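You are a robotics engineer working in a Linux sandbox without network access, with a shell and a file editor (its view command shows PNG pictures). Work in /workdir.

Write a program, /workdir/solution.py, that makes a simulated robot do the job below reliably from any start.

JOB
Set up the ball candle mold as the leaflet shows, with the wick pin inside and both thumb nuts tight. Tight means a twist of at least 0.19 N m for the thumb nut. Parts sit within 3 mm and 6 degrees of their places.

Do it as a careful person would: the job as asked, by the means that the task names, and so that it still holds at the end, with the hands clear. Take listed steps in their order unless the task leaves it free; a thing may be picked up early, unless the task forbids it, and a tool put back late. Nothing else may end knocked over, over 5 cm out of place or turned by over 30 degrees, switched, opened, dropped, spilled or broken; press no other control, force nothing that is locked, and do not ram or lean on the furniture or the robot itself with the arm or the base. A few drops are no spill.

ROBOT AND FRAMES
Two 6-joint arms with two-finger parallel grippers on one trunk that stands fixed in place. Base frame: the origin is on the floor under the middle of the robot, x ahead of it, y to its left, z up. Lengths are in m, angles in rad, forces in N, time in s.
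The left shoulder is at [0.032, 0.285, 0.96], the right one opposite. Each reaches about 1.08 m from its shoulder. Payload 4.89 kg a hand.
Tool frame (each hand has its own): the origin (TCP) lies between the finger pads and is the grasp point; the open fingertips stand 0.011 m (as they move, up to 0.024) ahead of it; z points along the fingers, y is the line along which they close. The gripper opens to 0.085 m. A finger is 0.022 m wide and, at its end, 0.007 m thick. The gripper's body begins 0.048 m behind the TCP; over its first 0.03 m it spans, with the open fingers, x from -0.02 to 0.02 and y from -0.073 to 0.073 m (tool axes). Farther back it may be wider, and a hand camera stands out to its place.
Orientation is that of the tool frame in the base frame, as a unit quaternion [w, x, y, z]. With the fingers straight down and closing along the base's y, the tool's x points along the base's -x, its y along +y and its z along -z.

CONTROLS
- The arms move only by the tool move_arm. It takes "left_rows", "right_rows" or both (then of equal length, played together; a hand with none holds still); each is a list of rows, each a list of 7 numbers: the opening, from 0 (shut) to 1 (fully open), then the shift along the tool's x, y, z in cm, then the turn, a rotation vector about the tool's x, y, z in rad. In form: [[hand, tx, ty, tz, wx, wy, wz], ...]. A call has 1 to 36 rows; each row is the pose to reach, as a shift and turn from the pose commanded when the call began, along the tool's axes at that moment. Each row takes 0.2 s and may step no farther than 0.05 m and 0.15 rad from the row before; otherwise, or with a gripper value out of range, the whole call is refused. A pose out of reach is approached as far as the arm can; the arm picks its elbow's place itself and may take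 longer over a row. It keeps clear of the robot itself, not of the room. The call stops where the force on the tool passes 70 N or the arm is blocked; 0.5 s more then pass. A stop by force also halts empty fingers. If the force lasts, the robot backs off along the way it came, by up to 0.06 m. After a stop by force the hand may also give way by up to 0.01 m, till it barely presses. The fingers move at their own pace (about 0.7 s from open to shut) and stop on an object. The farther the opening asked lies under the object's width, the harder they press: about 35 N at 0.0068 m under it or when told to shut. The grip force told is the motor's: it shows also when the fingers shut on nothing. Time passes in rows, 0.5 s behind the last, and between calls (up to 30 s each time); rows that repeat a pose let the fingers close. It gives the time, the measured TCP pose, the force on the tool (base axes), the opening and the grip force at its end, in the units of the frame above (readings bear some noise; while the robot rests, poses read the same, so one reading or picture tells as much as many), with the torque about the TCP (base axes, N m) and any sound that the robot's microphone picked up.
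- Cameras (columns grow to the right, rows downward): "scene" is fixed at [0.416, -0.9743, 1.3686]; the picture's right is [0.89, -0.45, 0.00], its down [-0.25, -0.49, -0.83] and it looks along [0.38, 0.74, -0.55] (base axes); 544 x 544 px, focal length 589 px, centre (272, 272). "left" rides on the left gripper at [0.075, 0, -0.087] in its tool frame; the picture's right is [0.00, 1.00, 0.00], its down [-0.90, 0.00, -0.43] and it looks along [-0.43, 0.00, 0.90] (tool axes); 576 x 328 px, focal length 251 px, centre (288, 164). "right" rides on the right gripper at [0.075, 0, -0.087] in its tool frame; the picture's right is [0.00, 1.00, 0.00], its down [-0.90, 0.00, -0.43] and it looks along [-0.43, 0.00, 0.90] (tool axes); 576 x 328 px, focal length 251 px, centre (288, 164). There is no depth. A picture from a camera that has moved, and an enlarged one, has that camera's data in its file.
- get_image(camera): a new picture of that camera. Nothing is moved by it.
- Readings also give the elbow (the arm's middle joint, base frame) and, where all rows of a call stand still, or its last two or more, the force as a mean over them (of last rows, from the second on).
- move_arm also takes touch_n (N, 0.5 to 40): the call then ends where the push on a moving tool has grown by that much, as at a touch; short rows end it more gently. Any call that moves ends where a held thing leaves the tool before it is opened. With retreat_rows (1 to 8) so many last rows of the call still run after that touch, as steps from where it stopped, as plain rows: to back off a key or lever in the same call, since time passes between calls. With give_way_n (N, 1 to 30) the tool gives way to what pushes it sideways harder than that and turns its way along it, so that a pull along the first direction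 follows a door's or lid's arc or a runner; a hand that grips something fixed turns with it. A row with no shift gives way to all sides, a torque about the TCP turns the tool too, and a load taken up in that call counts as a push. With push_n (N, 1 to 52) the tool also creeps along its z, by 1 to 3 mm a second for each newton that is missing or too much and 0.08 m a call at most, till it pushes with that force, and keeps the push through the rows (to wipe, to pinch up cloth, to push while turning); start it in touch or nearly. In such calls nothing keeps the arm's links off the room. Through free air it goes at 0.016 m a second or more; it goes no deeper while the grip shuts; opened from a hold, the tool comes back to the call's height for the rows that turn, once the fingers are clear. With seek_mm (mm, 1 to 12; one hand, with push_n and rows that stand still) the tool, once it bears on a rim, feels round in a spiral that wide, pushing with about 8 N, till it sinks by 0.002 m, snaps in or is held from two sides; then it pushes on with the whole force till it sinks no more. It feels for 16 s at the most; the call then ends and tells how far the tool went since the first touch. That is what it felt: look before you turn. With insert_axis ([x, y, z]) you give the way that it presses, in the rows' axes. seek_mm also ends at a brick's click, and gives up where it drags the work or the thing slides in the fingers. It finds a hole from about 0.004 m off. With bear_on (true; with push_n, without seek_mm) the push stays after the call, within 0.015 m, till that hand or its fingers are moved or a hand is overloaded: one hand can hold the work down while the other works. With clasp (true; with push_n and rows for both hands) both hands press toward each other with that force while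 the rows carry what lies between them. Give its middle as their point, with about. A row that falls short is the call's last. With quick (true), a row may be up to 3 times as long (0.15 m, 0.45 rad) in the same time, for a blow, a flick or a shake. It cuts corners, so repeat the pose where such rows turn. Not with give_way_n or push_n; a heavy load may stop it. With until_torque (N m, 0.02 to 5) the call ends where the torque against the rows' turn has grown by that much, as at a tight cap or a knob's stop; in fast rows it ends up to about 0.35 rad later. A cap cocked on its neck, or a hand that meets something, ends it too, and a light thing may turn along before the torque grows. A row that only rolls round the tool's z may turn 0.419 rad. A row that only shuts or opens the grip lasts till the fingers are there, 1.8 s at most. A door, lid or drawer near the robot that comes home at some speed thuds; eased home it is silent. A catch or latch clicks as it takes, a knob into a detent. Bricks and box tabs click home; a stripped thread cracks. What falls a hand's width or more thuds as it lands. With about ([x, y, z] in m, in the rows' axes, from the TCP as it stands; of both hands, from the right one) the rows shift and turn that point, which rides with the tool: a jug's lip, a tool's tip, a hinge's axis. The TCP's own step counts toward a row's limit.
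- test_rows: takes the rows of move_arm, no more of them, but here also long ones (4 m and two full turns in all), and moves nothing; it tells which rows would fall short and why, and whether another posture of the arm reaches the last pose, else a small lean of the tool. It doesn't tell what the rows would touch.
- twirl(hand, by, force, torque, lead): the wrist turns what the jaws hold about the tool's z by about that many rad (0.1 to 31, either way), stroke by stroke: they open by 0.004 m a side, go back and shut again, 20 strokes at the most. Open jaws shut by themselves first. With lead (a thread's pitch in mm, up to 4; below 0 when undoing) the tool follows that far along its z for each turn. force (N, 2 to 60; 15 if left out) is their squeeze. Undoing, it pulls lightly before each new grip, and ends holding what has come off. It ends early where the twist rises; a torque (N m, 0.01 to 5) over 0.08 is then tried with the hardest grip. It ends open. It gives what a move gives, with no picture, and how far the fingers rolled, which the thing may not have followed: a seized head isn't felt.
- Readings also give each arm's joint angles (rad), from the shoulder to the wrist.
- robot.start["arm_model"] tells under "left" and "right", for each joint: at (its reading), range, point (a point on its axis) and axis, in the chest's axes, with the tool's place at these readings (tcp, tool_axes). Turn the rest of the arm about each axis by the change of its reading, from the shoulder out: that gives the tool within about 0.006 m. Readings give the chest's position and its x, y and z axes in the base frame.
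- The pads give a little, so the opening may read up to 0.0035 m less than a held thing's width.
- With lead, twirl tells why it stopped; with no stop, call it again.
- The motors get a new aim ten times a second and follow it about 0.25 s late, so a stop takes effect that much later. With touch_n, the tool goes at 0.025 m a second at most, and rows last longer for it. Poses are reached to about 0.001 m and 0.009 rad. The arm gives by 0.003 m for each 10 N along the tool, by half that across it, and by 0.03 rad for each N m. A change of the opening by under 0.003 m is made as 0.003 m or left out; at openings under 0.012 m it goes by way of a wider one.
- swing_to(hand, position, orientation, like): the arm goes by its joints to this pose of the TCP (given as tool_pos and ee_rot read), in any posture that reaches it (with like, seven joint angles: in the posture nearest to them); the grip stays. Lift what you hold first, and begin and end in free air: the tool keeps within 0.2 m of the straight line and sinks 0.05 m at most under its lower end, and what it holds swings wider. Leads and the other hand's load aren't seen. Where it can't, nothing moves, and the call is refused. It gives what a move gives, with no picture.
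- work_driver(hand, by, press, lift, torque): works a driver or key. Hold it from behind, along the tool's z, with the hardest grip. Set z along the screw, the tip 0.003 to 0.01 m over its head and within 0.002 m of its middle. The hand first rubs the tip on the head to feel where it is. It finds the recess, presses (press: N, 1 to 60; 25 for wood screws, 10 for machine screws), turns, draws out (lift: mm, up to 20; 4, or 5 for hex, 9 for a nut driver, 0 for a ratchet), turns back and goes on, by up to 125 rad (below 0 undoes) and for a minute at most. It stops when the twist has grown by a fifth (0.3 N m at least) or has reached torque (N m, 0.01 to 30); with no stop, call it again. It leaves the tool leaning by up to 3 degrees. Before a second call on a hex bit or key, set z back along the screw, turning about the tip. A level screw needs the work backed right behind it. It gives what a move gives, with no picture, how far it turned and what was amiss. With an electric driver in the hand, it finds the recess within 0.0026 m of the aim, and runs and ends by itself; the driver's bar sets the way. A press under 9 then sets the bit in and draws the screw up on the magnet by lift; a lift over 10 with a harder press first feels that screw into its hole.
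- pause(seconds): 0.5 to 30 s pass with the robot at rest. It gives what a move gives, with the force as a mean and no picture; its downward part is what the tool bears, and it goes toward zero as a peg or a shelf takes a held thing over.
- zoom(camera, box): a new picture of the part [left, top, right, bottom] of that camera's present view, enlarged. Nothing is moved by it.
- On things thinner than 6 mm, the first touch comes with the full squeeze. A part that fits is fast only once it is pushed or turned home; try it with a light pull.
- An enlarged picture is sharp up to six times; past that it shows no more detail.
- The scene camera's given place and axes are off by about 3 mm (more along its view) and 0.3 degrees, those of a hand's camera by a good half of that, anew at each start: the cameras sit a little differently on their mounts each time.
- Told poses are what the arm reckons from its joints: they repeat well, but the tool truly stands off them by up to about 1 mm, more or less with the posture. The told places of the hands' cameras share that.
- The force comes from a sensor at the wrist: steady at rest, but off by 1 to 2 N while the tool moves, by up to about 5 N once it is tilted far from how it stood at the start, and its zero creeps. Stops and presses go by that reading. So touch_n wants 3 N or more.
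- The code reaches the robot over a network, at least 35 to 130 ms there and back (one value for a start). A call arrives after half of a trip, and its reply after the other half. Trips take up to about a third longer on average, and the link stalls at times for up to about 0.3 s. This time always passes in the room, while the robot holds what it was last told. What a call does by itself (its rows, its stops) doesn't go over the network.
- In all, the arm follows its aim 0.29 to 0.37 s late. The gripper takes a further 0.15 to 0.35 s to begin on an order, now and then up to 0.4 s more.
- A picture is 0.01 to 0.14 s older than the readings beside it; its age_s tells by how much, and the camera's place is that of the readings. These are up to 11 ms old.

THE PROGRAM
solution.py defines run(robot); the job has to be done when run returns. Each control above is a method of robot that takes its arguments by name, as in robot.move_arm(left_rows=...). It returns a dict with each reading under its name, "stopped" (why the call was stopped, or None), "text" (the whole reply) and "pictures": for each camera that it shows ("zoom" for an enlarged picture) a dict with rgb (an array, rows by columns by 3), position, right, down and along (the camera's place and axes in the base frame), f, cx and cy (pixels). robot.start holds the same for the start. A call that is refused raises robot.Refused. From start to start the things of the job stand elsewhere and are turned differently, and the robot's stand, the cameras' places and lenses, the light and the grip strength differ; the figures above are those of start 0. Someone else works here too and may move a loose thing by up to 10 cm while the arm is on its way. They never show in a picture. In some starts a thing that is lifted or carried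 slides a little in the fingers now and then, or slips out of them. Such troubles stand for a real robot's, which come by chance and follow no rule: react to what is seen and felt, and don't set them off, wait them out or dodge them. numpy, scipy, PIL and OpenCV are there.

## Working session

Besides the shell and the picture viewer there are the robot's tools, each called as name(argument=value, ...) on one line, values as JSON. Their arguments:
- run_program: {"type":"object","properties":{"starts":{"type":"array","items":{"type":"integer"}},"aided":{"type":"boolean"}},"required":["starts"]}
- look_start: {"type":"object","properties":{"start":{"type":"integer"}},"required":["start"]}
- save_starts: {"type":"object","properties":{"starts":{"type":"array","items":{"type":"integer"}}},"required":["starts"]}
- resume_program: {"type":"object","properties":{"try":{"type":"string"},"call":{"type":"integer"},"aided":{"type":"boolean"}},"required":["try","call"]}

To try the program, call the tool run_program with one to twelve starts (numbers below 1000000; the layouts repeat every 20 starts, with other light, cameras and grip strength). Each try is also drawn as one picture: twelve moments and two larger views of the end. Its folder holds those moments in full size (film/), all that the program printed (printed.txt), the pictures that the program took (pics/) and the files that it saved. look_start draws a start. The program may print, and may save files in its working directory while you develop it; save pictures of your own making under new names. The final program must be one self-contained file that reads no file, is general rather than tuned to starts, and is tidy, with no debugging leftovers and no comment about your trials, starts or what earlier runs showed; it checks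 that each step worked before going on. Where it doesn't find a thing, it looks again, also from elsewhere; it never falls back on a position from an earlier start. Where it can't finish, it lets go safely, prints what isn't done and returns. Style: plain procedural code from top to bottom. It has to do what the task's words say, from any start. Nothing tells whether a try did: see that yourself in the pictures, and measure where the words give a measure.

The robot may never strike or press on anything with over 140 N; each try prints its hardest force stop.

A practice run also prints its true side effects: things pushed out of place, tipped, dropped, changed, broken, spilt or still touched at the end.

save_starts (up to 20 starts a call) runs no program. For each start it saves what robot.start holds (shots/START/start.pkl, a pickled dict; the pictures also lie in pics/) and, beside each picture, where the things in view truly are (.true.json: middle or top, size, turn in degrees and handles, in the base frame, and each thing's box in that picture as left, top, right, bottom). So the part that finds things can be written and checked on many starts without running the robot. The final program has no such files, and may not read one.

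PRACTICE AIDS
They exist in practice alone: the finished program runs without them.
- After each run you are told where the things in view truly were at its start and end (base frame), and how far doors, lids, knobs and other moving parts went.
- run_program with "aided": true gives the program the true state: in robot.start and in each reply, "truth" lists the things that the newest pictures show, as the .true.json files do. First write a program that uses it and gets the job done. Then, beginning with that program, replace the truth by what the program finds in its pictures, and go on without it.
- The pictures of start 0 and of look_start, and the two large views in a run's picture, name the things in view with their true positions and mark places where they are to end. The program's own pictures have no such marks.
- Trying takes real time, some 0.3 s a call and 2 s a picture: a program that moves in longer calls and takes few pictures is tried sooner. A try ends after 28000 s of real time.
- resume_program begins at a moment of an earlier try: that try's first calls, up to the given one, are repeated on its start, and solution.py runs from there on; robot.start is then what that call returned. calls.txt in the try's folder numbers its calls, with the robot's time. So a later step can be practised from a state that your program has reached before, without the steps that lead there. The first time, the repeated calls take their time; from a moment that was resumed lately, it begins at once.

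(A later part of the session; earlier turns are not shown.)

View /tmp/scenes0.png

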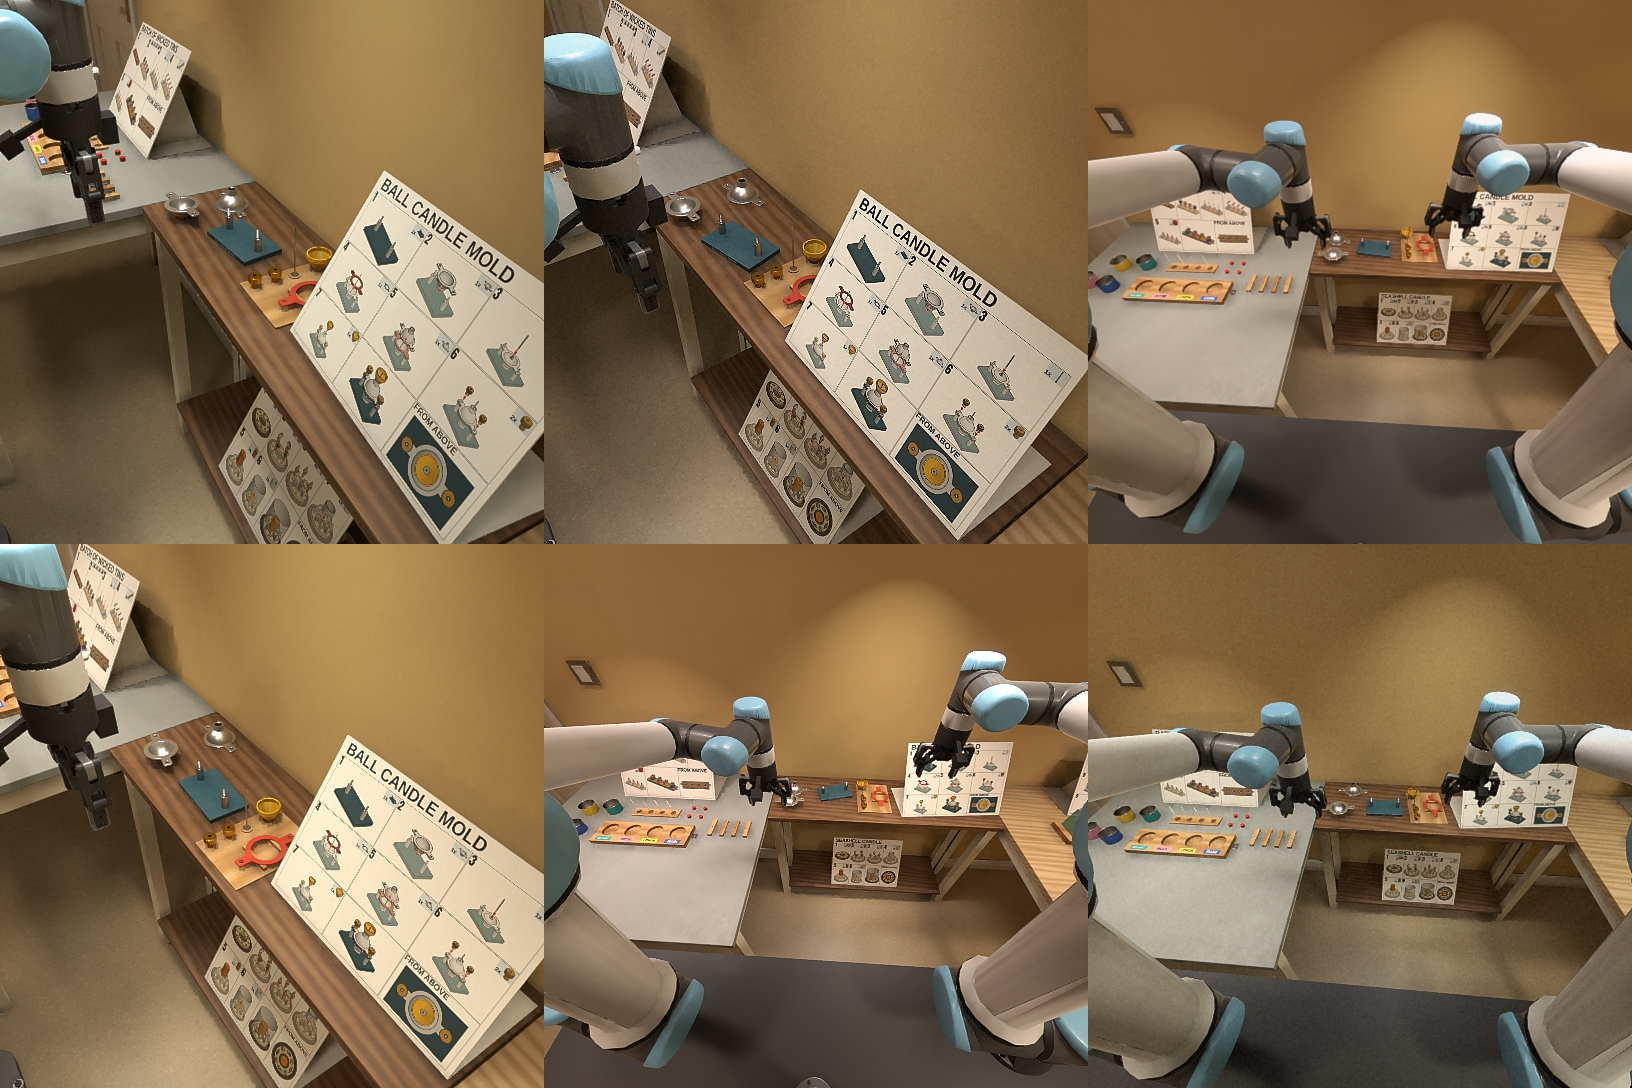

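```bash
cd /workdir; cat > base.py <<'E'
import numpy as np
import cv2
from scipy.spatial.transform import Rotation as Rot

DOWN = np.diag([-1.0, 1.0, -1.0])
S = {}

def note(r):
    for h in ("left", "right"):
        q = r.get(h + "_ee_rot")
        if q is not None:
            S[h] = (np.array(r[h + "_tool_pos"], float), Rot.from_quat([q[1], q[2], q[3], q[0]]).as_matrix())
    S["last"] = r
    return r

def orient(yaw=0.0, pitch=0.0):
    return Rot.from_euler("z", yaw).as_matrix() @ Rot.from_euler("y", -pitch).as_matrix() @ DOWN

def go(robot, h, p, R=None, g=1.0, step=0.04, **kw):
    p0, R0 = S[h]
    R = R0 if R is None else R
    d = R0.T @ (np.array(p) - p0)
    w = Rot.from_matrix(R0.T @ R).as_rotvec()
    n = max(1, int(np.ceil(max(np.linalg.norm(d) / step, np.linalg.norm(w) / 0.13))))
    rows = [[g, *(100 * d * k / n), *(w * k / n)] for k in range(1, n + 1)]
    return note(robot.move_arm(**{h + "_rows": [[float(v) for v in r] for r in rows]}, **kw))
E
cat base.py > solution.py; cat >> solution.py <<'E'

def run(robot):
    note(robot.start)
    r = go(robot, "right", [0.62, -0.52, 1.02], orient(0, 0.55))
    print(r["text"], r.keys(), r["pictures"].keys())
    r = robot.get_image(camera="right"); print(r["text"])
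    for box in ([130,0,450,328],[150,20,290,130],[290,20,430,130],[150,110,290,220],[290,110,430,220],[150,200,290,310],[290,200,430,310]):
        r = robot.zoom(camera="right", box=box); print(r["text"], {k:(v.shape if k=='rgb' else v) for k,v in r["pictures"]["zoom"].items()})
    r = go(robot, "right", [0.80, -0.2, 0.95], orient(0, 0))
    r = go(robot, "left", [0.80, 0.15, 0.90], orient(0, 0))
    robot.get_image(camera="right")
    robot.get_image(camera="left")
    robot.zoom(camera="right", box=[188,64,388,264])
    robot.zoom(camera="left", box=[188,64,388,264])
E
```

```text
(no output)
```

run_program(starts=[0], aided=true)

```text
start 0: the program ran to its end; ended at 9 s after 15 calls; force stops 0; side effects: none; picture: runs/002_start0/film.png
truly, at the start (base frame, m): mold stand middle [0.839, -0.018, 0.771], turned -83.0 degrees; lower mold half middle [0.77, 0.153, 0.757], turned -82.0 degrees; wick pin middle [0.874, -0.172, 0.799], turned -90.0 degrees; red gasket middle [0.866, -0.25, 0.755], turned 0.0 degrees; domed mold half middle [0.89, 0.155, 0.761], turned -91.0 degrees; yellow pouring cup middle [0.926, -0.172, 0.762], turned -90.0 degrees; thumb nut middle [0.833, -0.172, 0.758], turned -90.0 degrees; thumb nut middle [0.791, -0.171, 0.758], turned -90.0 degrees; wick bar middle [0.628, 0.314, 0.746], turned 0.0 degrees; wick bar middle [0.628, 0.361, 0.746], turned 0.0 degrees; wick bar middle [0.628, 0.408, 0.746], turned 0.0 degrees; wick bar middle [0.628, 0.455, 0.746], turned 0.0 degrees; parts board middle [0.866, -0.22, 0.748], turned -90.0 degrees
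truly, at the end (base frame, m): mold stand middle [0.839, -0.018, 0.771], turned -83.0 degrees; lower mold half middle [0.77, 0.153, 0.757], turned -82.0 degrees; wick pin middle [0.874, -0.172, 0.799], turned -90.0 degrees; red gasket middle [0.866, -0.25, 0.755], turned 0.0 degrees; domed mold half middle [0.89, 0.155, 0.761], turned -91.0 degrees; yellow pouring cup middle [0.926, -0.172, 0.762], turned -90.0 degrees; thumb nut middle [0.833, -0.172, 0.758], turned -90.0 degrees; thumb nut middle [0.791, -0.171, 0.758], turned -90.0 degrees; parts board middle [0.866, -0.22, 0.748], turned -90.0 degrees; wick bar middle [0.628, 0.314, 0.746], turned 0.0 degrees; wick bar middle [0.628, 0.361, 0.746], turned 0.0 degrees; wick bar middle [0.628, 0.408, 0.746], turned 0.0 degrees; leaflet middle [0.869, -0.527, 0.873], turned -94.0 degrees; wick bar middle [0.628, 0.455, 0.746], turned 0.0 degrees; red wick stopper middle [0.733, 0.525, 0.746], turned -90.0 degrees; red wick stopper middle [0.683, 0.525, 0.746], turned -90.0 degrees
ce', 'left_joint angles', 'left_elbow', 'right_tool_pos', 'right_ee_rot', 'right_contact_force', 'right_moment', 'right_opening', 'right_gripper_force', 'right_joint angles', 'right_elbow', "right joints allow a turn about the tool's z of", 'chest position', 'chest axes', 'truth', 'pictures']) dict_keys([])
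taken
1.00 times; it has an f, cx and cy of its own {'position': array([ 0.51  , -0.5216,  1.0565]), 'right': array([-0.0025,  1.    ,  0.0027]), 'down': array([ 0.5449, -0.0009,  0.8385]), 'along': array([ 0.8385,  0.0036, -0.5449]), 'f': 251.4, 'cx': 288.0, 'cy': 164.0, 'age_s': 0.035, 'rgb': (328, 576, 3)}
2.98 times; it has an f, cx and cy of its own {'position': array([ 0.51  , -0.5215,  1.0567]), 'right': array([-0.0023,  1.    ,  0.0024]), 'down': array([ 5.448e-01, -8.000e-04,  8.386e-01]), 'along': array([ 0.8386,  0.0033, -0.5447]), 'f': 749.7, 'cx': 490.8, 'cy': 429.4, 'age_s': 0.019, 'rgb': (328, 576, 3)}
2.98 times; it has an f, cx and cy of its own {'position': array([ 0.51  , -0.5213,  1.0568]), 'right': array([-0.0021,  1.    ,  0.0021]), 'down': array([ 5.446e-01, -6.000e-04,  8.387e-01]), 'along': array([ 0.8387,  0.0029, -0.5446]), 'f': 749.7, 'cx': 73.3, 'cy': 429.4, 'age_s': 0.042, 'rgb': (328, 576, 3)}
2.98 times; it has an f, cx and cy of its own {'position': array([ 0.51  , -0.5213,  1.0567]), 'right': array([-0.002,  1.   ,  0.002]), 'down': array([ 5.446e-01, -5.000e-04,  8.387e-01]), 'along': array([ 0.8387,  0.0028, -0.5446]), 'f': 749.7, 'cx': 490.8, 'cy': 161.0, 'age_s': 0.026, 'rgb': (328, 576, 3)}
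2.98 times; it has an f, cx and cy of its own {'position': array([ 0.5101, -0.5213,  1.0567]), 'right': array([-0.0019,  1.    ,  0.0019]), 'down': array([ 5.446e-01, -5.000e-04,  8.387e-01]), 'along': array([ 0.8387,  0.0027, -0.5446]), 'f': 749.7, 'cx': 73.3, 'cy': 161.0, 'age_s': 0.043, 'rgb': (328, 576, 3)}
2.98 times; it has an f, cx and cy of its own {'position': array([ 0.5101, -0.5213,  1.0567]), 'right': array([-0.0019,  1.    ,  0.0018]), 'down': array([ 5.446e-01, -5.000e-04,  8.387e-01]), 'along': array([ 0.8387,  0.0026, -0.5446]), 'f': 749.7, 'cx': 490.8, 'cy': -107.3, 'age_s': 0.036, 'rgb': (328, 576, 3)}
2.98 times; it has an f, cx and cy of its own {'position': array([ 0.51  , -0.5213,  1.0567]), 'right': array([-0.0019,  1.    ,  0.0017]), 'down': array([ 5.446e-01, -4.000e-04,  8.388e-01]), 'along': array([ 0.8387,  0.0026, -0.5446]), 'f': 749.7, 'cx': 73.3, 'cy': -107.3, 'age_s': 0.043, 'rgb': (328, 576, 3)}
```

```bash
cd /workdir; ls runs/002_start0 runs/002_start0/*; cat runs/002_start0/calls.txt; head -30 runs/002_start0/printed.txt | cut -c1-600
```

```text
runs/002_start0/calls.txt
runs/002_start0/film.png
runs/002_start0/printed.txt
runs/002_start0/solution.py

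runs/002_start0:
calls.txt
film
film.png
pics
printed.txt
solution.py

runs/002_start0/film:
00_0s.png
01_0s.png
02_0s.png
03_7s.png
04_7s.png
05_7s.png
06_7s.png
07_7s.png
08_7s.png
09_9s.png
10_9s.png
11_9s.png

runs/002_start0/pics:
000_left.json
000_left.png
000_right.json
000_right.png
000_scene.json
000_scene.png
002_right.json
002_right.png
003_zoom.json
003_zoom.png
004_zoom.json
004_zoom.png
005_zoom.json
005_zoom.png
006_zoom.json
006_zoom.png
007_zoom.json
007_zoom.png
008_zoom.json
008_zoom.png
009_zoom.json
009_zoom.png
013_right.json
013_right.png
014_left.json
014_left.png
015_zoom.json
015_zoom.png
016_zoom.json
016_zoom.png
1 2.5 s move_arm
2 2.6 s get_image
3 2.6 s zoom
4 2.7 s zoom
5 2.8 s zoom
6 2.8 s zoom
7 2.9 s zoom
8 2.9 s zoom
9 3.0 s zoom
10 6.6 s move_arm
11 9.1 s move_arm
12 9.1 s get_image
13 9.2 s get_image
14 9.2 s zoom
15 9.3 s zoom
t: 2.5
left_tool_pos: [0.5288, 0.1863, 1.049]
left_ee_rot: [-0.001, -0.001, 1.0, -0.001]
left_contact_force: [0.0, 0.2, -0.1]
left_moment: [-0.03, 0.0, -0.01]
left_opening: 0.0852
left_gripper_force: 0.1
left_joint angles: [0.202, 0.061, 0.0, 1.751, 1.81, 1.569, 0.204]
left_elbow: [0.0838, 0.4079, 1.3839]
right_tool_pos: [0.6196, -0.5203, 1.0202]
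right_ee_rot: [0.271, -0.002, 0.963, 0.002]
right_contact_force: [0.8, -2.0, 1.6]
right_moment: [0.26, 0.22, 0.17]
right_opening: 0.0852
right_gripper_force: 0.0
right_joint angles: [-0.536, 0.003, 0.0, 2.117, 2.602, 1.297, -0.471]
right_elbow: [0.0649, -0.4152, 1.3851]
right joints allow a turn about the tool's z of: [3.491, -2.443]
chest position: [-0.0001, -0.0003, 0.9602]
chest axes: [[1.0, -0.0001, 0.0], [0.0001, 1.0, 0.0001], [0.0, -0.0001, 1.0]] dict_keys(['stopped', 'text', 't', 'left_tool_pos', 'left_ee_rot', 'left_contact_force', 'left_moment', 'left_opening', 'left_gripper_force', 'left_joint angles', 'left_elbow', 'right_tool_pos', 'right_ee_rot', 'right_contact_force', 'right_moment', 'right_opening', 'right_gripper_force', 'right_joint angles', 'right_elbow', "right joints allow a turn about the tool's z of", 'chest position', 'chest axes', 'truth', 'pictures']) dict_keys([])
taken
1.00 times; it has an f, cx and cy of its own {'position': array([ 0.51  , -0.5216,  1.0565]), 'right': array([-0.0025,  1.    ,  0.0027]), 'down': array([ 0.5449, -0.0009,  0.8385]), 'along': array([ 0.8385,  0.0036, -0.5449]), 'f': 251.4, 'cx': 288.0, 'cy': 164.0, 'age_s': 0.035, 'rgb': (328, 576, 3)}
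2.98 times; it has an f, cx and cy of its own {'position': array([ 0.51  , -0.5215,  1.0567]), 'right': array([-0.0023,  1.    ,  0.0024]), 'down': array([ 5.448e-01, -8.000e-04,  8.386e-01]), 'along': array([ 0.8386,  0.0033, -0.5447]), 'f': 749.7, 'cx': 490.8, 'cy': 429.4, 'age_s': 0.019, 'rgb': (328, 576, 3)}
2.98 times; it has an f, cx and cy of its own {'position': array([ 0.51  , -0.5213,  1.0568]), 'right': array([-0.0021,  1.    ,  0.0021]), 'down': array([ 5.446e-01, -6.000e-04,  8.387e-01]), 'along': array([ 0.8387,  0.0029, -0.5446]), 'f': 749.7, 'cx': 73.3, 'cy': 429.4, 'age_s': 0.042, 'rgb': (328, 576, 3)}
2.98 times; it has an f, cx and cy of its own {'position': array([ 0.51  , -0.5213,  1.0567]), 'right': array([-0.002,  1.   ,  0.002]), 'down': array([ 5.446e-01, -5.000e-04,  8.387e-01]), 'along': array([ 0.8387,  0.0028, -0.5446]), 'f': 749.7, 'cx': 490.8, 'cy': 161.0, 'age_s': 0.026, 'rgb': (328, 576, 3)}
2.98 times; it has an f, cx and cy of its own {'position': array([ 0.5101, -0.5213,  1.0567]), 'right': array([-0.0019,  1.    ,  0.0019]), 'down': array([ 5.446e-01, -5.000e-04,  8.387e-01]), 'along': array([ 0.8387,  0.0027, -0.5446]), 'f': 749.7, 'cx': 73.3, 'cy': 161.0, 'age_s': 0.043, 'rgb': (328, 576, 3)}
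2.98 times; it has an f, cx and cy of its own {'position': array([ 0.5101, -0.5213,  1.0567]), 'right': array([-0.0019,  1.    ,  0.0018]), 'down': array([ 5.446e-01, -5.000e-04,  8.387e-01]), 'along': array([ 0.8387,  0.0026, -0.5446]), 'f': 749.7, 'cx': 490.8, 'cy': -107.3, 'age_s': 0.036, 'rgb': (328, 576, 3)}
2.98 times; it has an f, cx and cy of its own {'position': array([ 0.51  , -0.5213,  1.0567]), 'right': array([-0.0019,  1.    ,  0.0017]), 'down': array([ 5.446e-01, -4.000e-04,  8.388e-01]), 'along': array([ 0.8387,  0.0026, -0.5446]), 'f': 749.7, 'cx': 73.3, 'cy': -107.3, 'age_s': 0.043, 'rgb': (328, 576, 3)}
```

View /workdir/runs/002_start0/film.png

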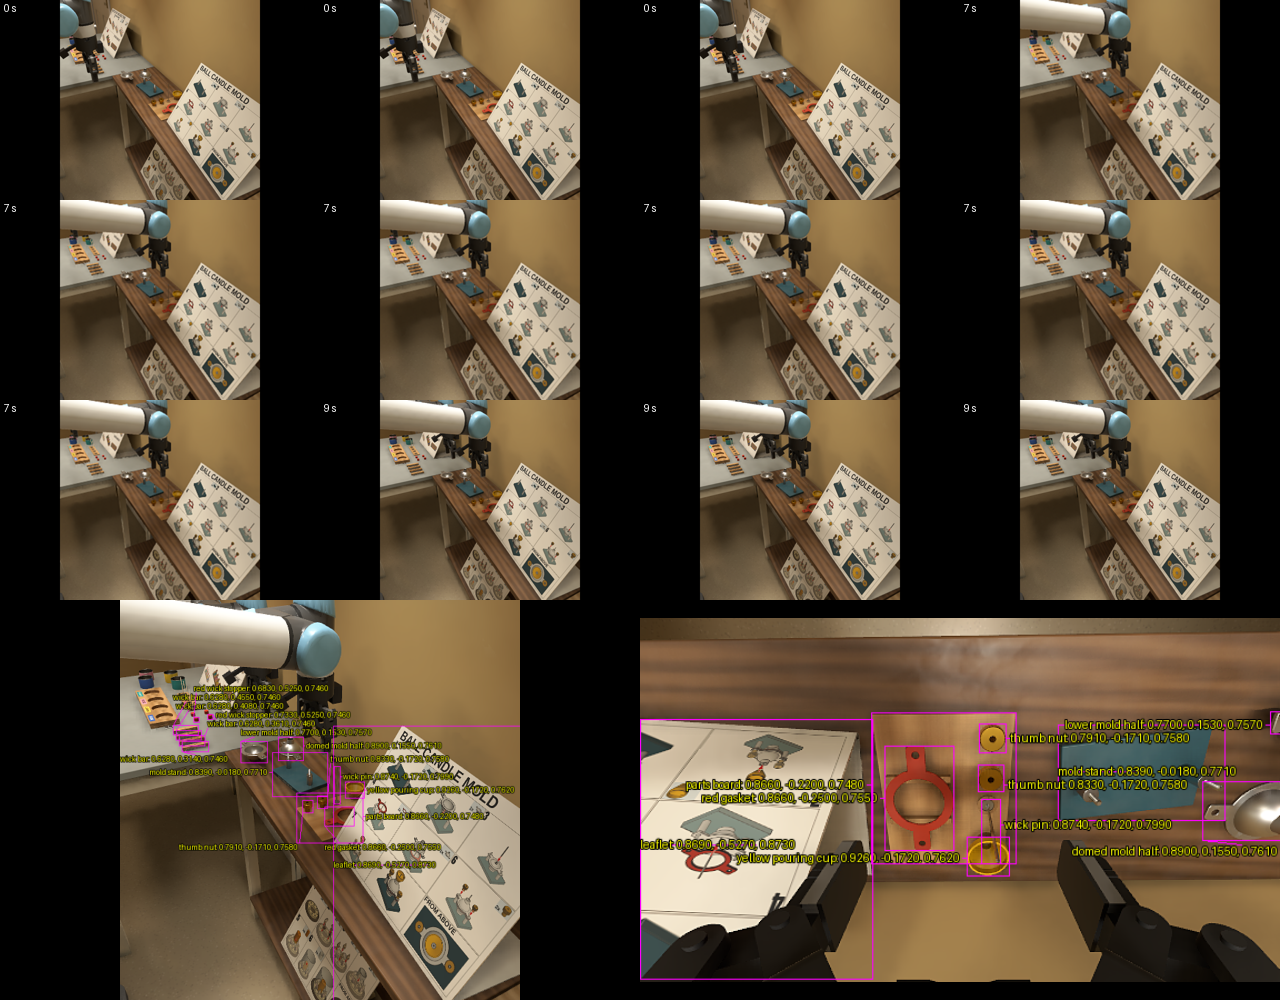

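```bash
cd /workdir; cat > mont.py <<'E'
import sys,glob
from PIL import Image, ImageDraw
def mont(files,out,cols=3,rot=False,scale=1):
    ims=[Image.open(f).convert('RGB') for f in files]
    if rot: ims=[i.rotate(180) for i in ims]
    if scale!=1: ims=[i.resize((int(i.width*scale),int(i.height*scale)),Image.LANCZOS) for i in ims]
    w=max(i.width for i in ims);h=max(i.height for i in ims)
    W=Image.new('RGB',(w*cols,h*((len(ims)+cols-1)//cols)))
    for k,i in enumerate(ims):
        W.paste(i,(w*(k%cols),h*(k//cols)))
        ImageDraw.Draw(W).text((w*(k%cols)+3,h*(k//cols)+3),files[k].split('/')[-1],fill=(0,255,0))
    W.save(out)
if __name__=='__main__':
    a=sys.argv[1:]
    rot='-r' in a
    if rot:a.remove('-r')
    mont(a[3:],a[0],int(a[1]),rot,float(a[2]))
E
P=runs/002_start0/pics; python3 mont.py -r /tmp/a.png 2 1.4 $P/009_zoom.png $P/008_zoom.png $P/007_zoom.png $P/006_zoom.png $P/005_zoom.png $P/004_zoom.png $P/002_right.png;  python3 mont.py /tmp/b.png 2 1.4 $P/013* $P/014*png $P/015*png $P/016*png 2>/dev/null || python3 mont.py /tmp/b.png 2 1.4 $P/01[3-6]*png
```

```text
(no output)
```

View /tmp/a.png

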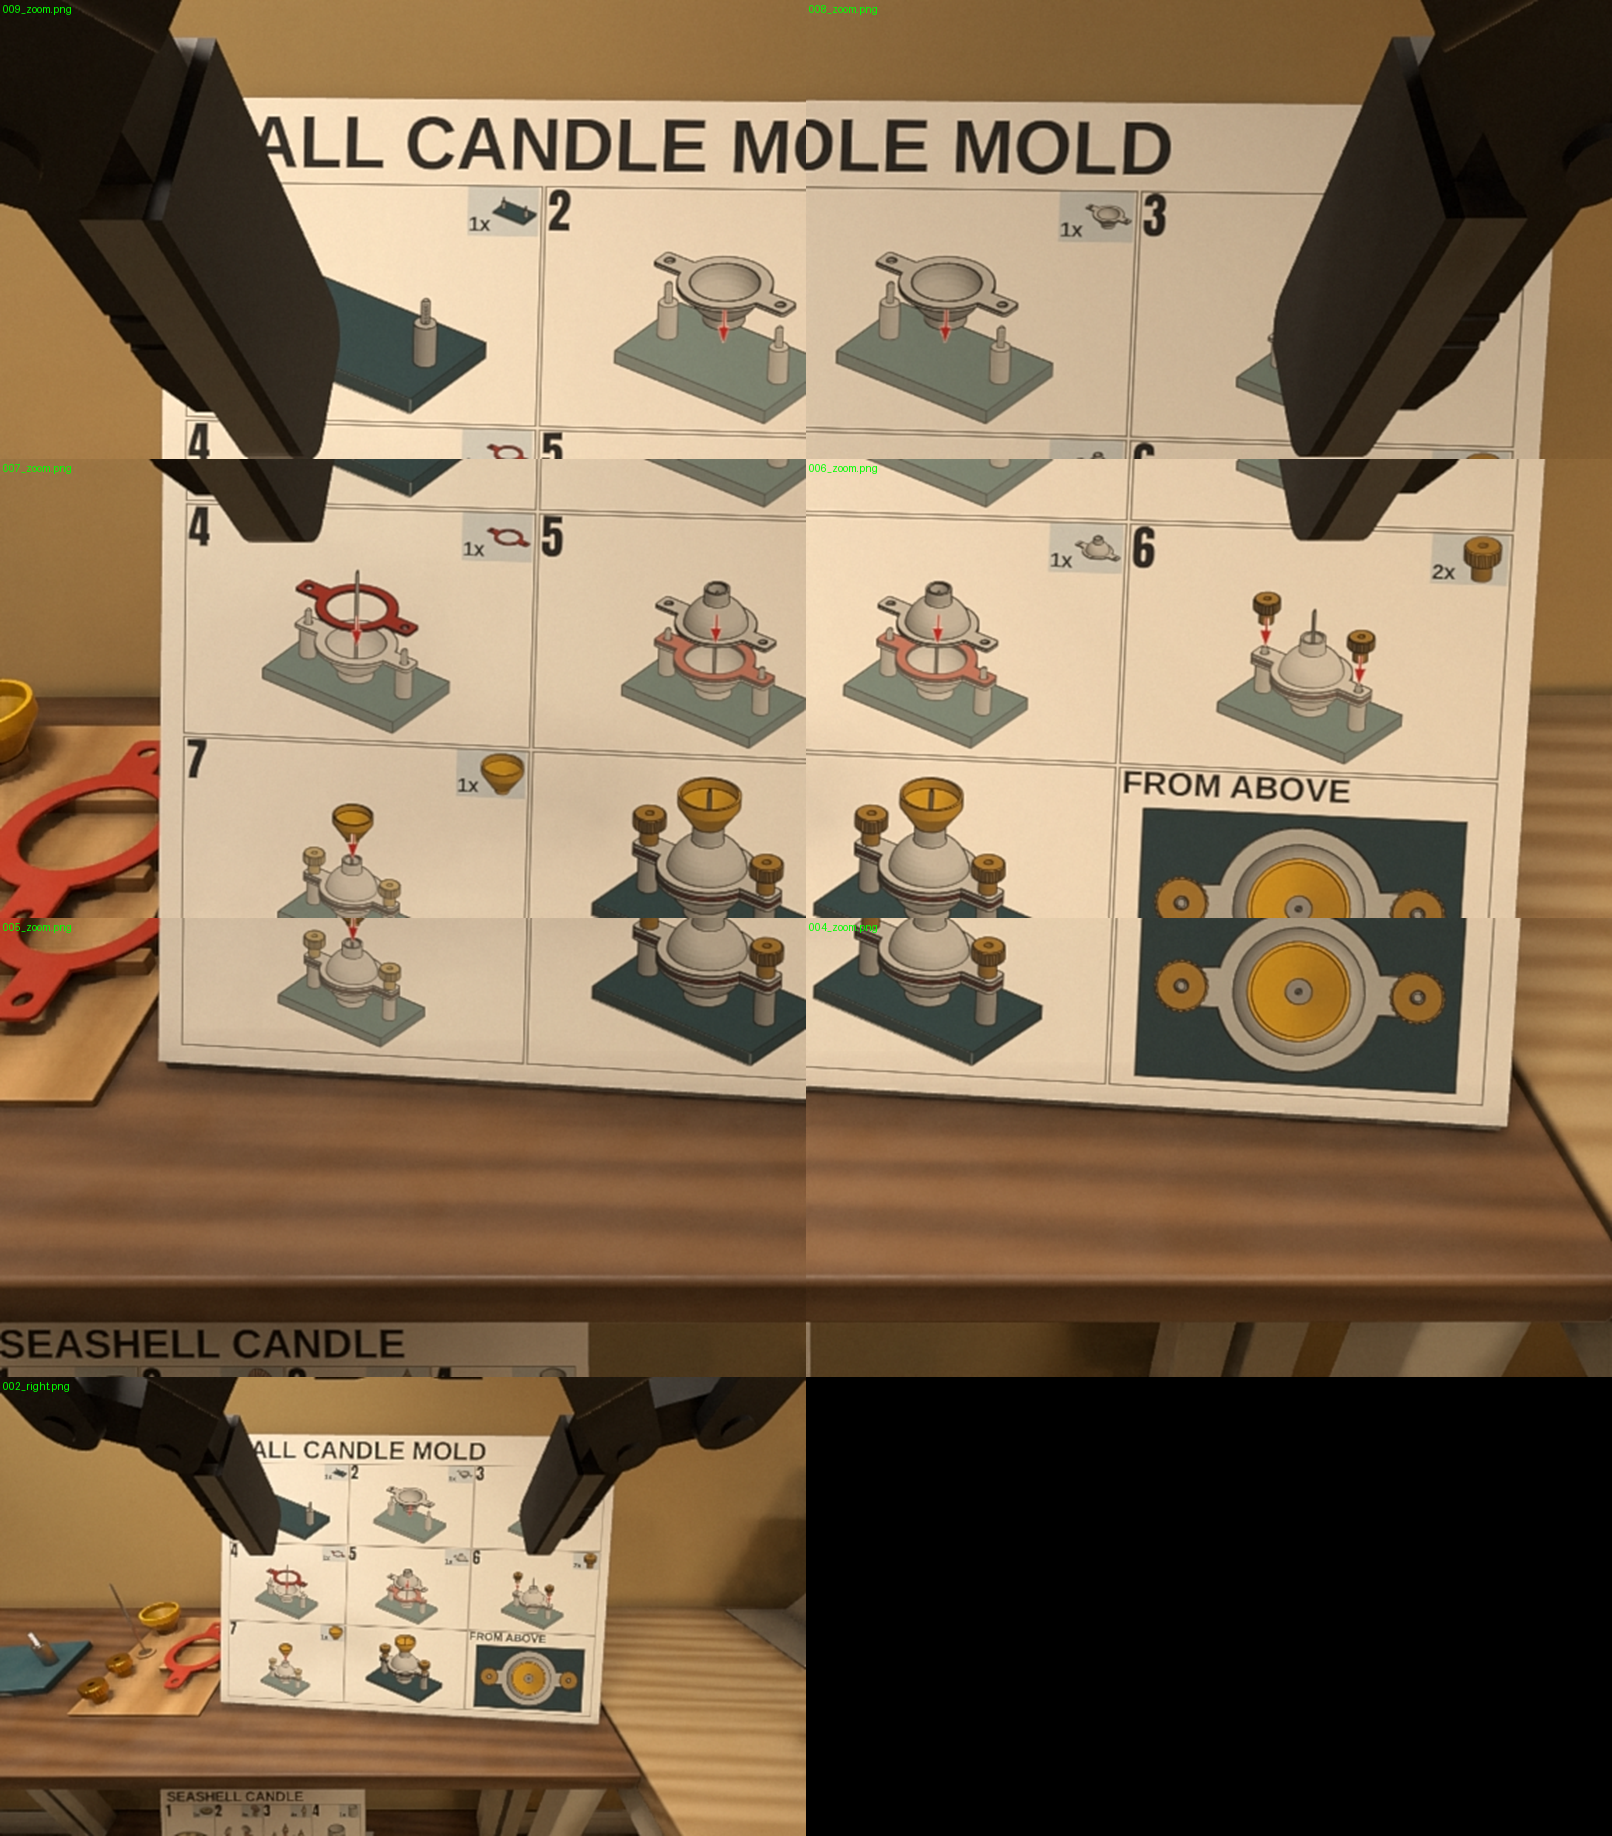

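View /tmp/b.png

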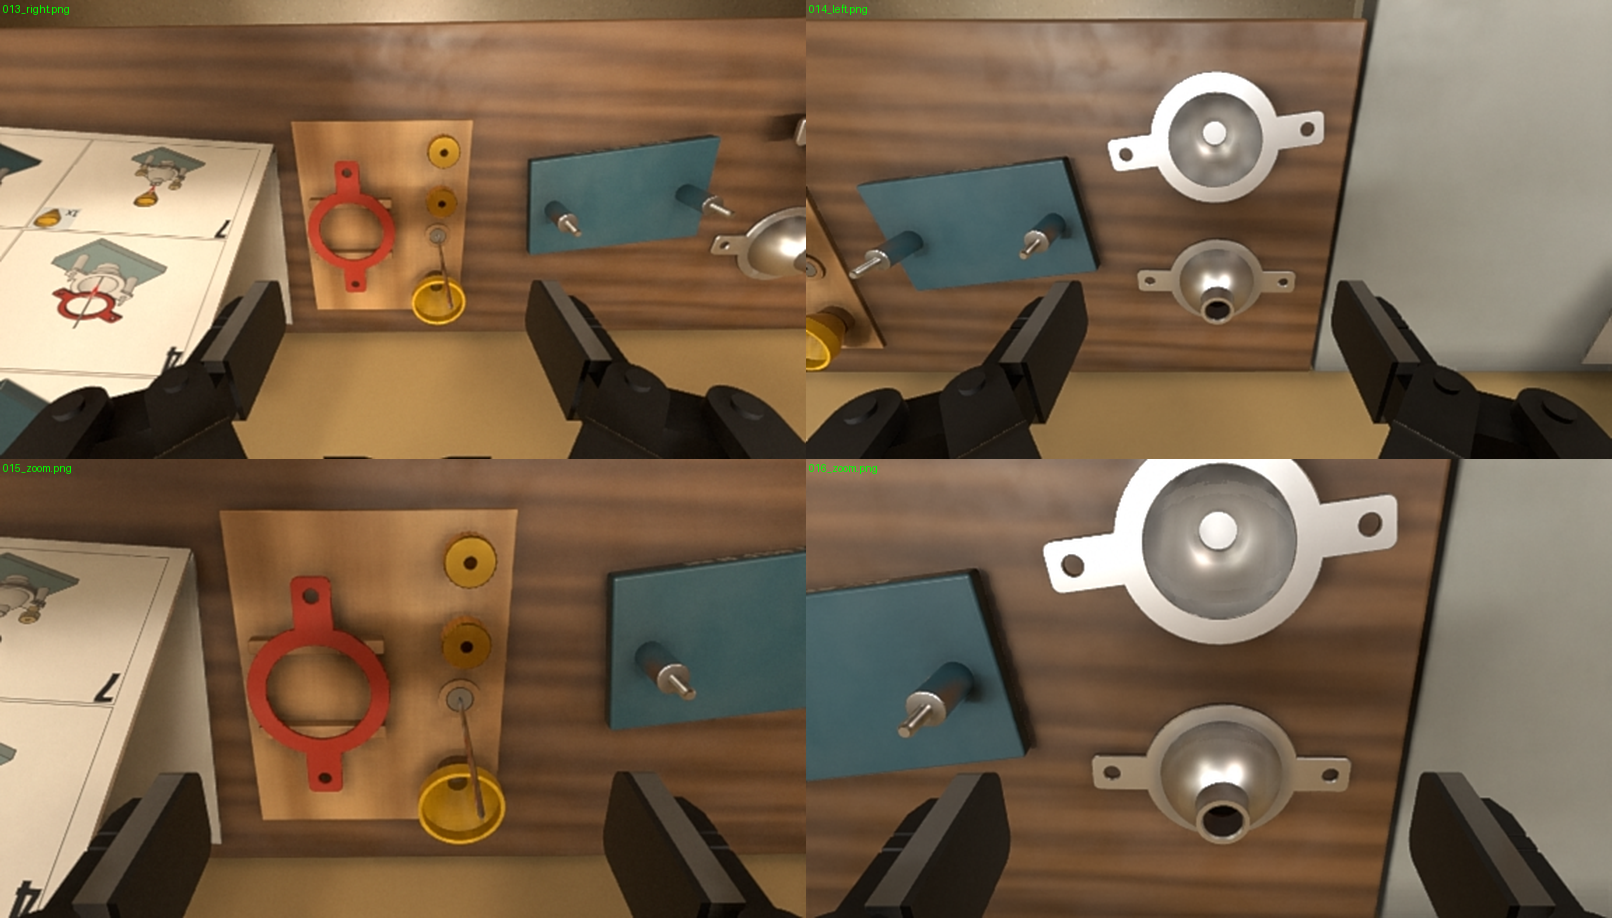

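```bash
cd /workdir; cat >> base.py <<'E'

def project(pic, p):
    d = np.asarray(p, float) - pic["position"]
    z = d @ pic["along"]
    return np.stack([pic["cx"] + pic["f"] * (d @ pic["right"]) / z, pic["cy"] + pic["f"] * (d @ pic["down"]) / z], -1)

def campose(h):
    p, R = S[h]
    return dict(position=p + R @ [0.075, 0, -0.087], right=R @ [0, 1, 0], down=R @ [-0.902, 0, -0.431], along=R @ [-0.431, 0, 0.902], f=S["f" + h], cx=288, cy=164)

def zoom_at(robot, h, p, k):
    u, v = project(campose(h), p)
    w, hh = 288 / k, 164 / k
    u = min(max(u, w), 576 - w); v = min(max(v, hh), 328 - hh)
    return robot.zoom(camera=h, box=[float(u - w), float(v - hh), float(u + w), float(v + hh)])["pictures"]["zoom"]
E
cat base.py > solution.py; cat >> solution.py <<'E'

def run(robot):
    note(robot.start)
    for h in ("left","right"): S["f"+h]=robot.start["pictures"][h]["f"]
    print(robot.start["truth"])
    r = go(robot, "right", [0.62, -0.60, 1.08], orient(0, 0.55))
    zoom_at(robot,"right",[0.89,-0.66,0.93],4)
    zoom_at(robot,"right",[0.80,-0.66,0.78],4)
    r = go(robot, "right", [0.62, -0.2, 0.95], orient(0, 0.55))
    r = go(robot, "left", [0.68, 0.15, 0.83], orient(0, 1.0))
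    robot.get_image(camera="left")
    zoom_at(robot,"left",[0.77,0.153,0.76],3)
    zoom_at(robot,"left",[0.839,-0.018,0.77],3)
    r = go(robot, "left", [0.68, 0.02, 0.83], orient(0, 1.0))
    zoom_at(robot,"left",[0.839,-0.018,0.77],4)
    zoom_at(robot,"left",[0.839,-0.07,0.78],6)
    zoom_at(robot,"left",[0.89,0.155,0.76],4)
    r = go(robot, "left", [0.60, 0.25, 1.0], orient(0, 0))
    r = go(robot, "right", [0.68, -0.26, 0.83], orient(0, 1.0))
    robot.get_image(camera="right")
    zoom_at(robot,"right",[0.791,-0.171,0.76],6)
    zoom_at(robot,"right",[0.90,-0.171,0.76],6)
    zoom_at(robot,"right",[0.874,-0.171,0.83],6)
    zoom_at(robot,"right",[0.866,-0.25,0.755],5)
    r = go(robot, "right", [0.75, -0.2, 0.95], orient(0, 0.0))
    r = go(robot, "right", [0.93, -0.2, 0.90], orient(0, 0.0))
    robot.get_image(camera="right")
    zoom_at(robot,"right",[0.81,-0.171,0.77],4)
    zoom_at(robot,"right",[0.874,-0.171,0.75],6)
    zoom_at(robot,"right",[0.926,-0.171,0.77],4)
    zoom_at(robot,"right",[0.866,-0.25,0.755],1.5)
E
```

```text
(no output)
```

run_program(starts=[0], aided=true)

```text
start 0: the program ran to its end; ended at 19 s after 26 calls; force stops 0; side effects: none; picture: runs/003_start0/film.png
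truly, at the start (base frame, m): mold stand middle [0.839, -0.018, 0.771], turned -83.0 degrees; lower mold half middle [0.77, 0.153, 0.757], turned -82.0 degrees; wick pin middle [0.874, -0.172, 0.799], turned -90.0 degrees; red gasket middle [0.866, -0.25, 0.755], turned 0.0 degrees; domed mold half middle [0.89, 0.155, 0.761], turned -91.0 degrees; yellow pouring cup middle [0.926, -0.172, 0.762], turned -90.0 degrees; thumb nut middle [0.833, -0.172, 0.758], turned -90.0 degrees; thumb nut middle [0.791, -0.171, 0.758], turned -90.0 degrees; wick bar middle [0.628, 0.314, 0.746], turned 0.0 degrees; wick bar middle [0.628, 0.361, 0.746], turned 0.0 degrees; wick bar middle [0.628, 0.408, 0.746], turned 0.0 degrees; wick bar middle [0.628, 0.455, 0.746], turned 0.0 degrees; parts board middle [0.866, -0.22, 0.748], turned -90.0 degrees
truly, at the end (base frame, m): mold stand middle [0.839, -0.018, 0.771], turned -83.0 degrees; lower mold half middle [0.77, 0.153, 0.757], turned -82.0 degrees; wick pin middle [0.874, -0.172, 0.799], turned -90.0 degrees; red gasket middle [0.866, -0.25, 0.755], turned 0.0 degrees; domed mold half middle [0.89, 0.155, 0.761], turned -91.0 degrees; yellow pouring cup middle [0.926, -0.172, 0.762], turned -90.0 degrees; thumb nut middle [0.833, -0.172, 0.758], turned -90.0 degrees; thumb nut middle [0.791, -0.171, 0.758], turned -90.0 degrees; parts board middle [0.866, -0.22, 0.748], turned -90.0 degrees; leaflet middle [0.869, -0.527, 0.873], turned -94.0 degrees
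[{'name': 'mold stand', 'centre': [0.839, -0.018, 0.771], 'size': [0.15, 0.09, 0.062], 'yaw': -83.0, 'tilt': 0, 'foot_top_z': [0.74, 0.802]}, {'name': 'lower mold half', 'centre': [0.77, 0.153, 0.757], 'size': [0.13, 0.078, 0.034], 'yaw': -82.0, 'tilt': 0, 'foot_top_z': [0.74, 0.774]}, {'name': 'wick pin', 'centre': [0.874, -0.172, 0.799], 'size': [0.014, 0.014, 0.108], 'yaw': -90.0, 'tilt': 0, 'foot_top_z': [0.745, 0.853]}, {'name': 'red gasket', 'centre': [0.866, -0.25, 0.755], 'size': [0.13, 0.078, 0.003], 'yaw': 0.0, 'tilt': 0, 'foot_top_z': [0.754, 0.757]}, {'name': 'domed mold half', 'centre': [0.89, 0.155, 0.761], 'size': [0.13, 0.078, 0.042], 'yaw': -91.0, 'tilt': 0, 'foot_top_z': [0.74, 0.782]}, {'name': 'yellow pouring cup', 'centre': [0.926, -0.172, 0.762], 'size': [0.048, 0.046, 0.035], 'yaw': -90.0, 'tilt': 0, 'foot_top_z': [0.745, 0.78]}, {'name': 'thumb nut', 'centre': [0.833, -0.172, 0.758], 'size': [0.025, 0.024, 0.026], 'yaw': -90.0, 'tilt': 0, 'foot_top_z': [0.745, 0.771]}, {'name': 'thumb nut', 'centre': [0.791, -0.171, 0.758], 'size': [0.025, 0.024, 0.026], 'yaw': -90.0, 'tilt': 0, 'foot_top_z': [0.745, 0.771]}, {'name': 'wick bar', 'centre': [0.628, 0.314, 0.746], 'size': [0.08, 0.016, 0.012], 'yaw': 0.0, 'tilt': 0, 'foot_top_z': [0.74, 0.752]}, {'name': 'wick bar', 'centre': [0.628, 0.361, 0.746], 'size': [0.08, 0.016, 0.012], 'yaw': 0.0, 'tilt': 0, 'foot_top_z': [0.74, 0.752]}, {'name': 'wick bar', 'centre': [0.628, 0.408, 0.746], 'size': [0.08, 0.016, 0.012], 'yaw': 0.0, 'tilt': 0, 'foot_top_z': [0.74, 0.752]}, {'name': 'wick bar', 'centre': [0.628, 0.455, 0.746], 'size': [0.08, 0.016, 0.012], 'yaw': 0.0, 'tilt': 0, 'foot_top_z': [0.74, 0.752]}, {'name': 'parts board', 'centre': [0.866, -0.22, 0.748], 'size': [0.147, 0.19, 0.016], 'yaw': -90.0, 'tilt':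 0, 'foot_top_z': [0.74, 0.756]}]
```

```bash
cd /workdir; P=runs/003_start0/pics; ls $P/*png; F=($(ls $P/*png | grep -v 000_)); python3 mont.py -r /tmp/a.png 2 1.4 ${F[@]:0:8}; python3 mont.py -r /tmp/b.png 2 1.4 ${F[@]:8:10}
```

```text
runs/003_start0/pics/000_left.png
runs/003_start0/pics/000_right.png
runs/003_start0/pics/000_scene.png
runs/003_start0/pics/002_zoom.png
runs/003_start0/pics/003_zoom.png
runs/003_start0/pics/007_left.png
runs/003_start0/pics/008_zoom.png
runs/003_start0/pics/009_zoom.png
runs/003_start0/pics/011_zoom.png
runs/003_start0/pics/012_zoom.png
runs/003_start0/pics/013_zoom.png
runs/003_start0/pics/017_right.png
runs/003_start0/pics/018_zoom.png
runs/003_start0/pics/019_zoom.png
runs/003_start0/pics/020_zoom.png
runs/003_start0/pics/021_zoom.png
runs/003_start0/pics/025_right.png
runs/003_start0/pics/026_zoom.png
runs/003_start0/pics/027_zoom.png
runs/003_start0/pics/028_zoom.png
runs/003_start0/pics/029_zoom.png
```

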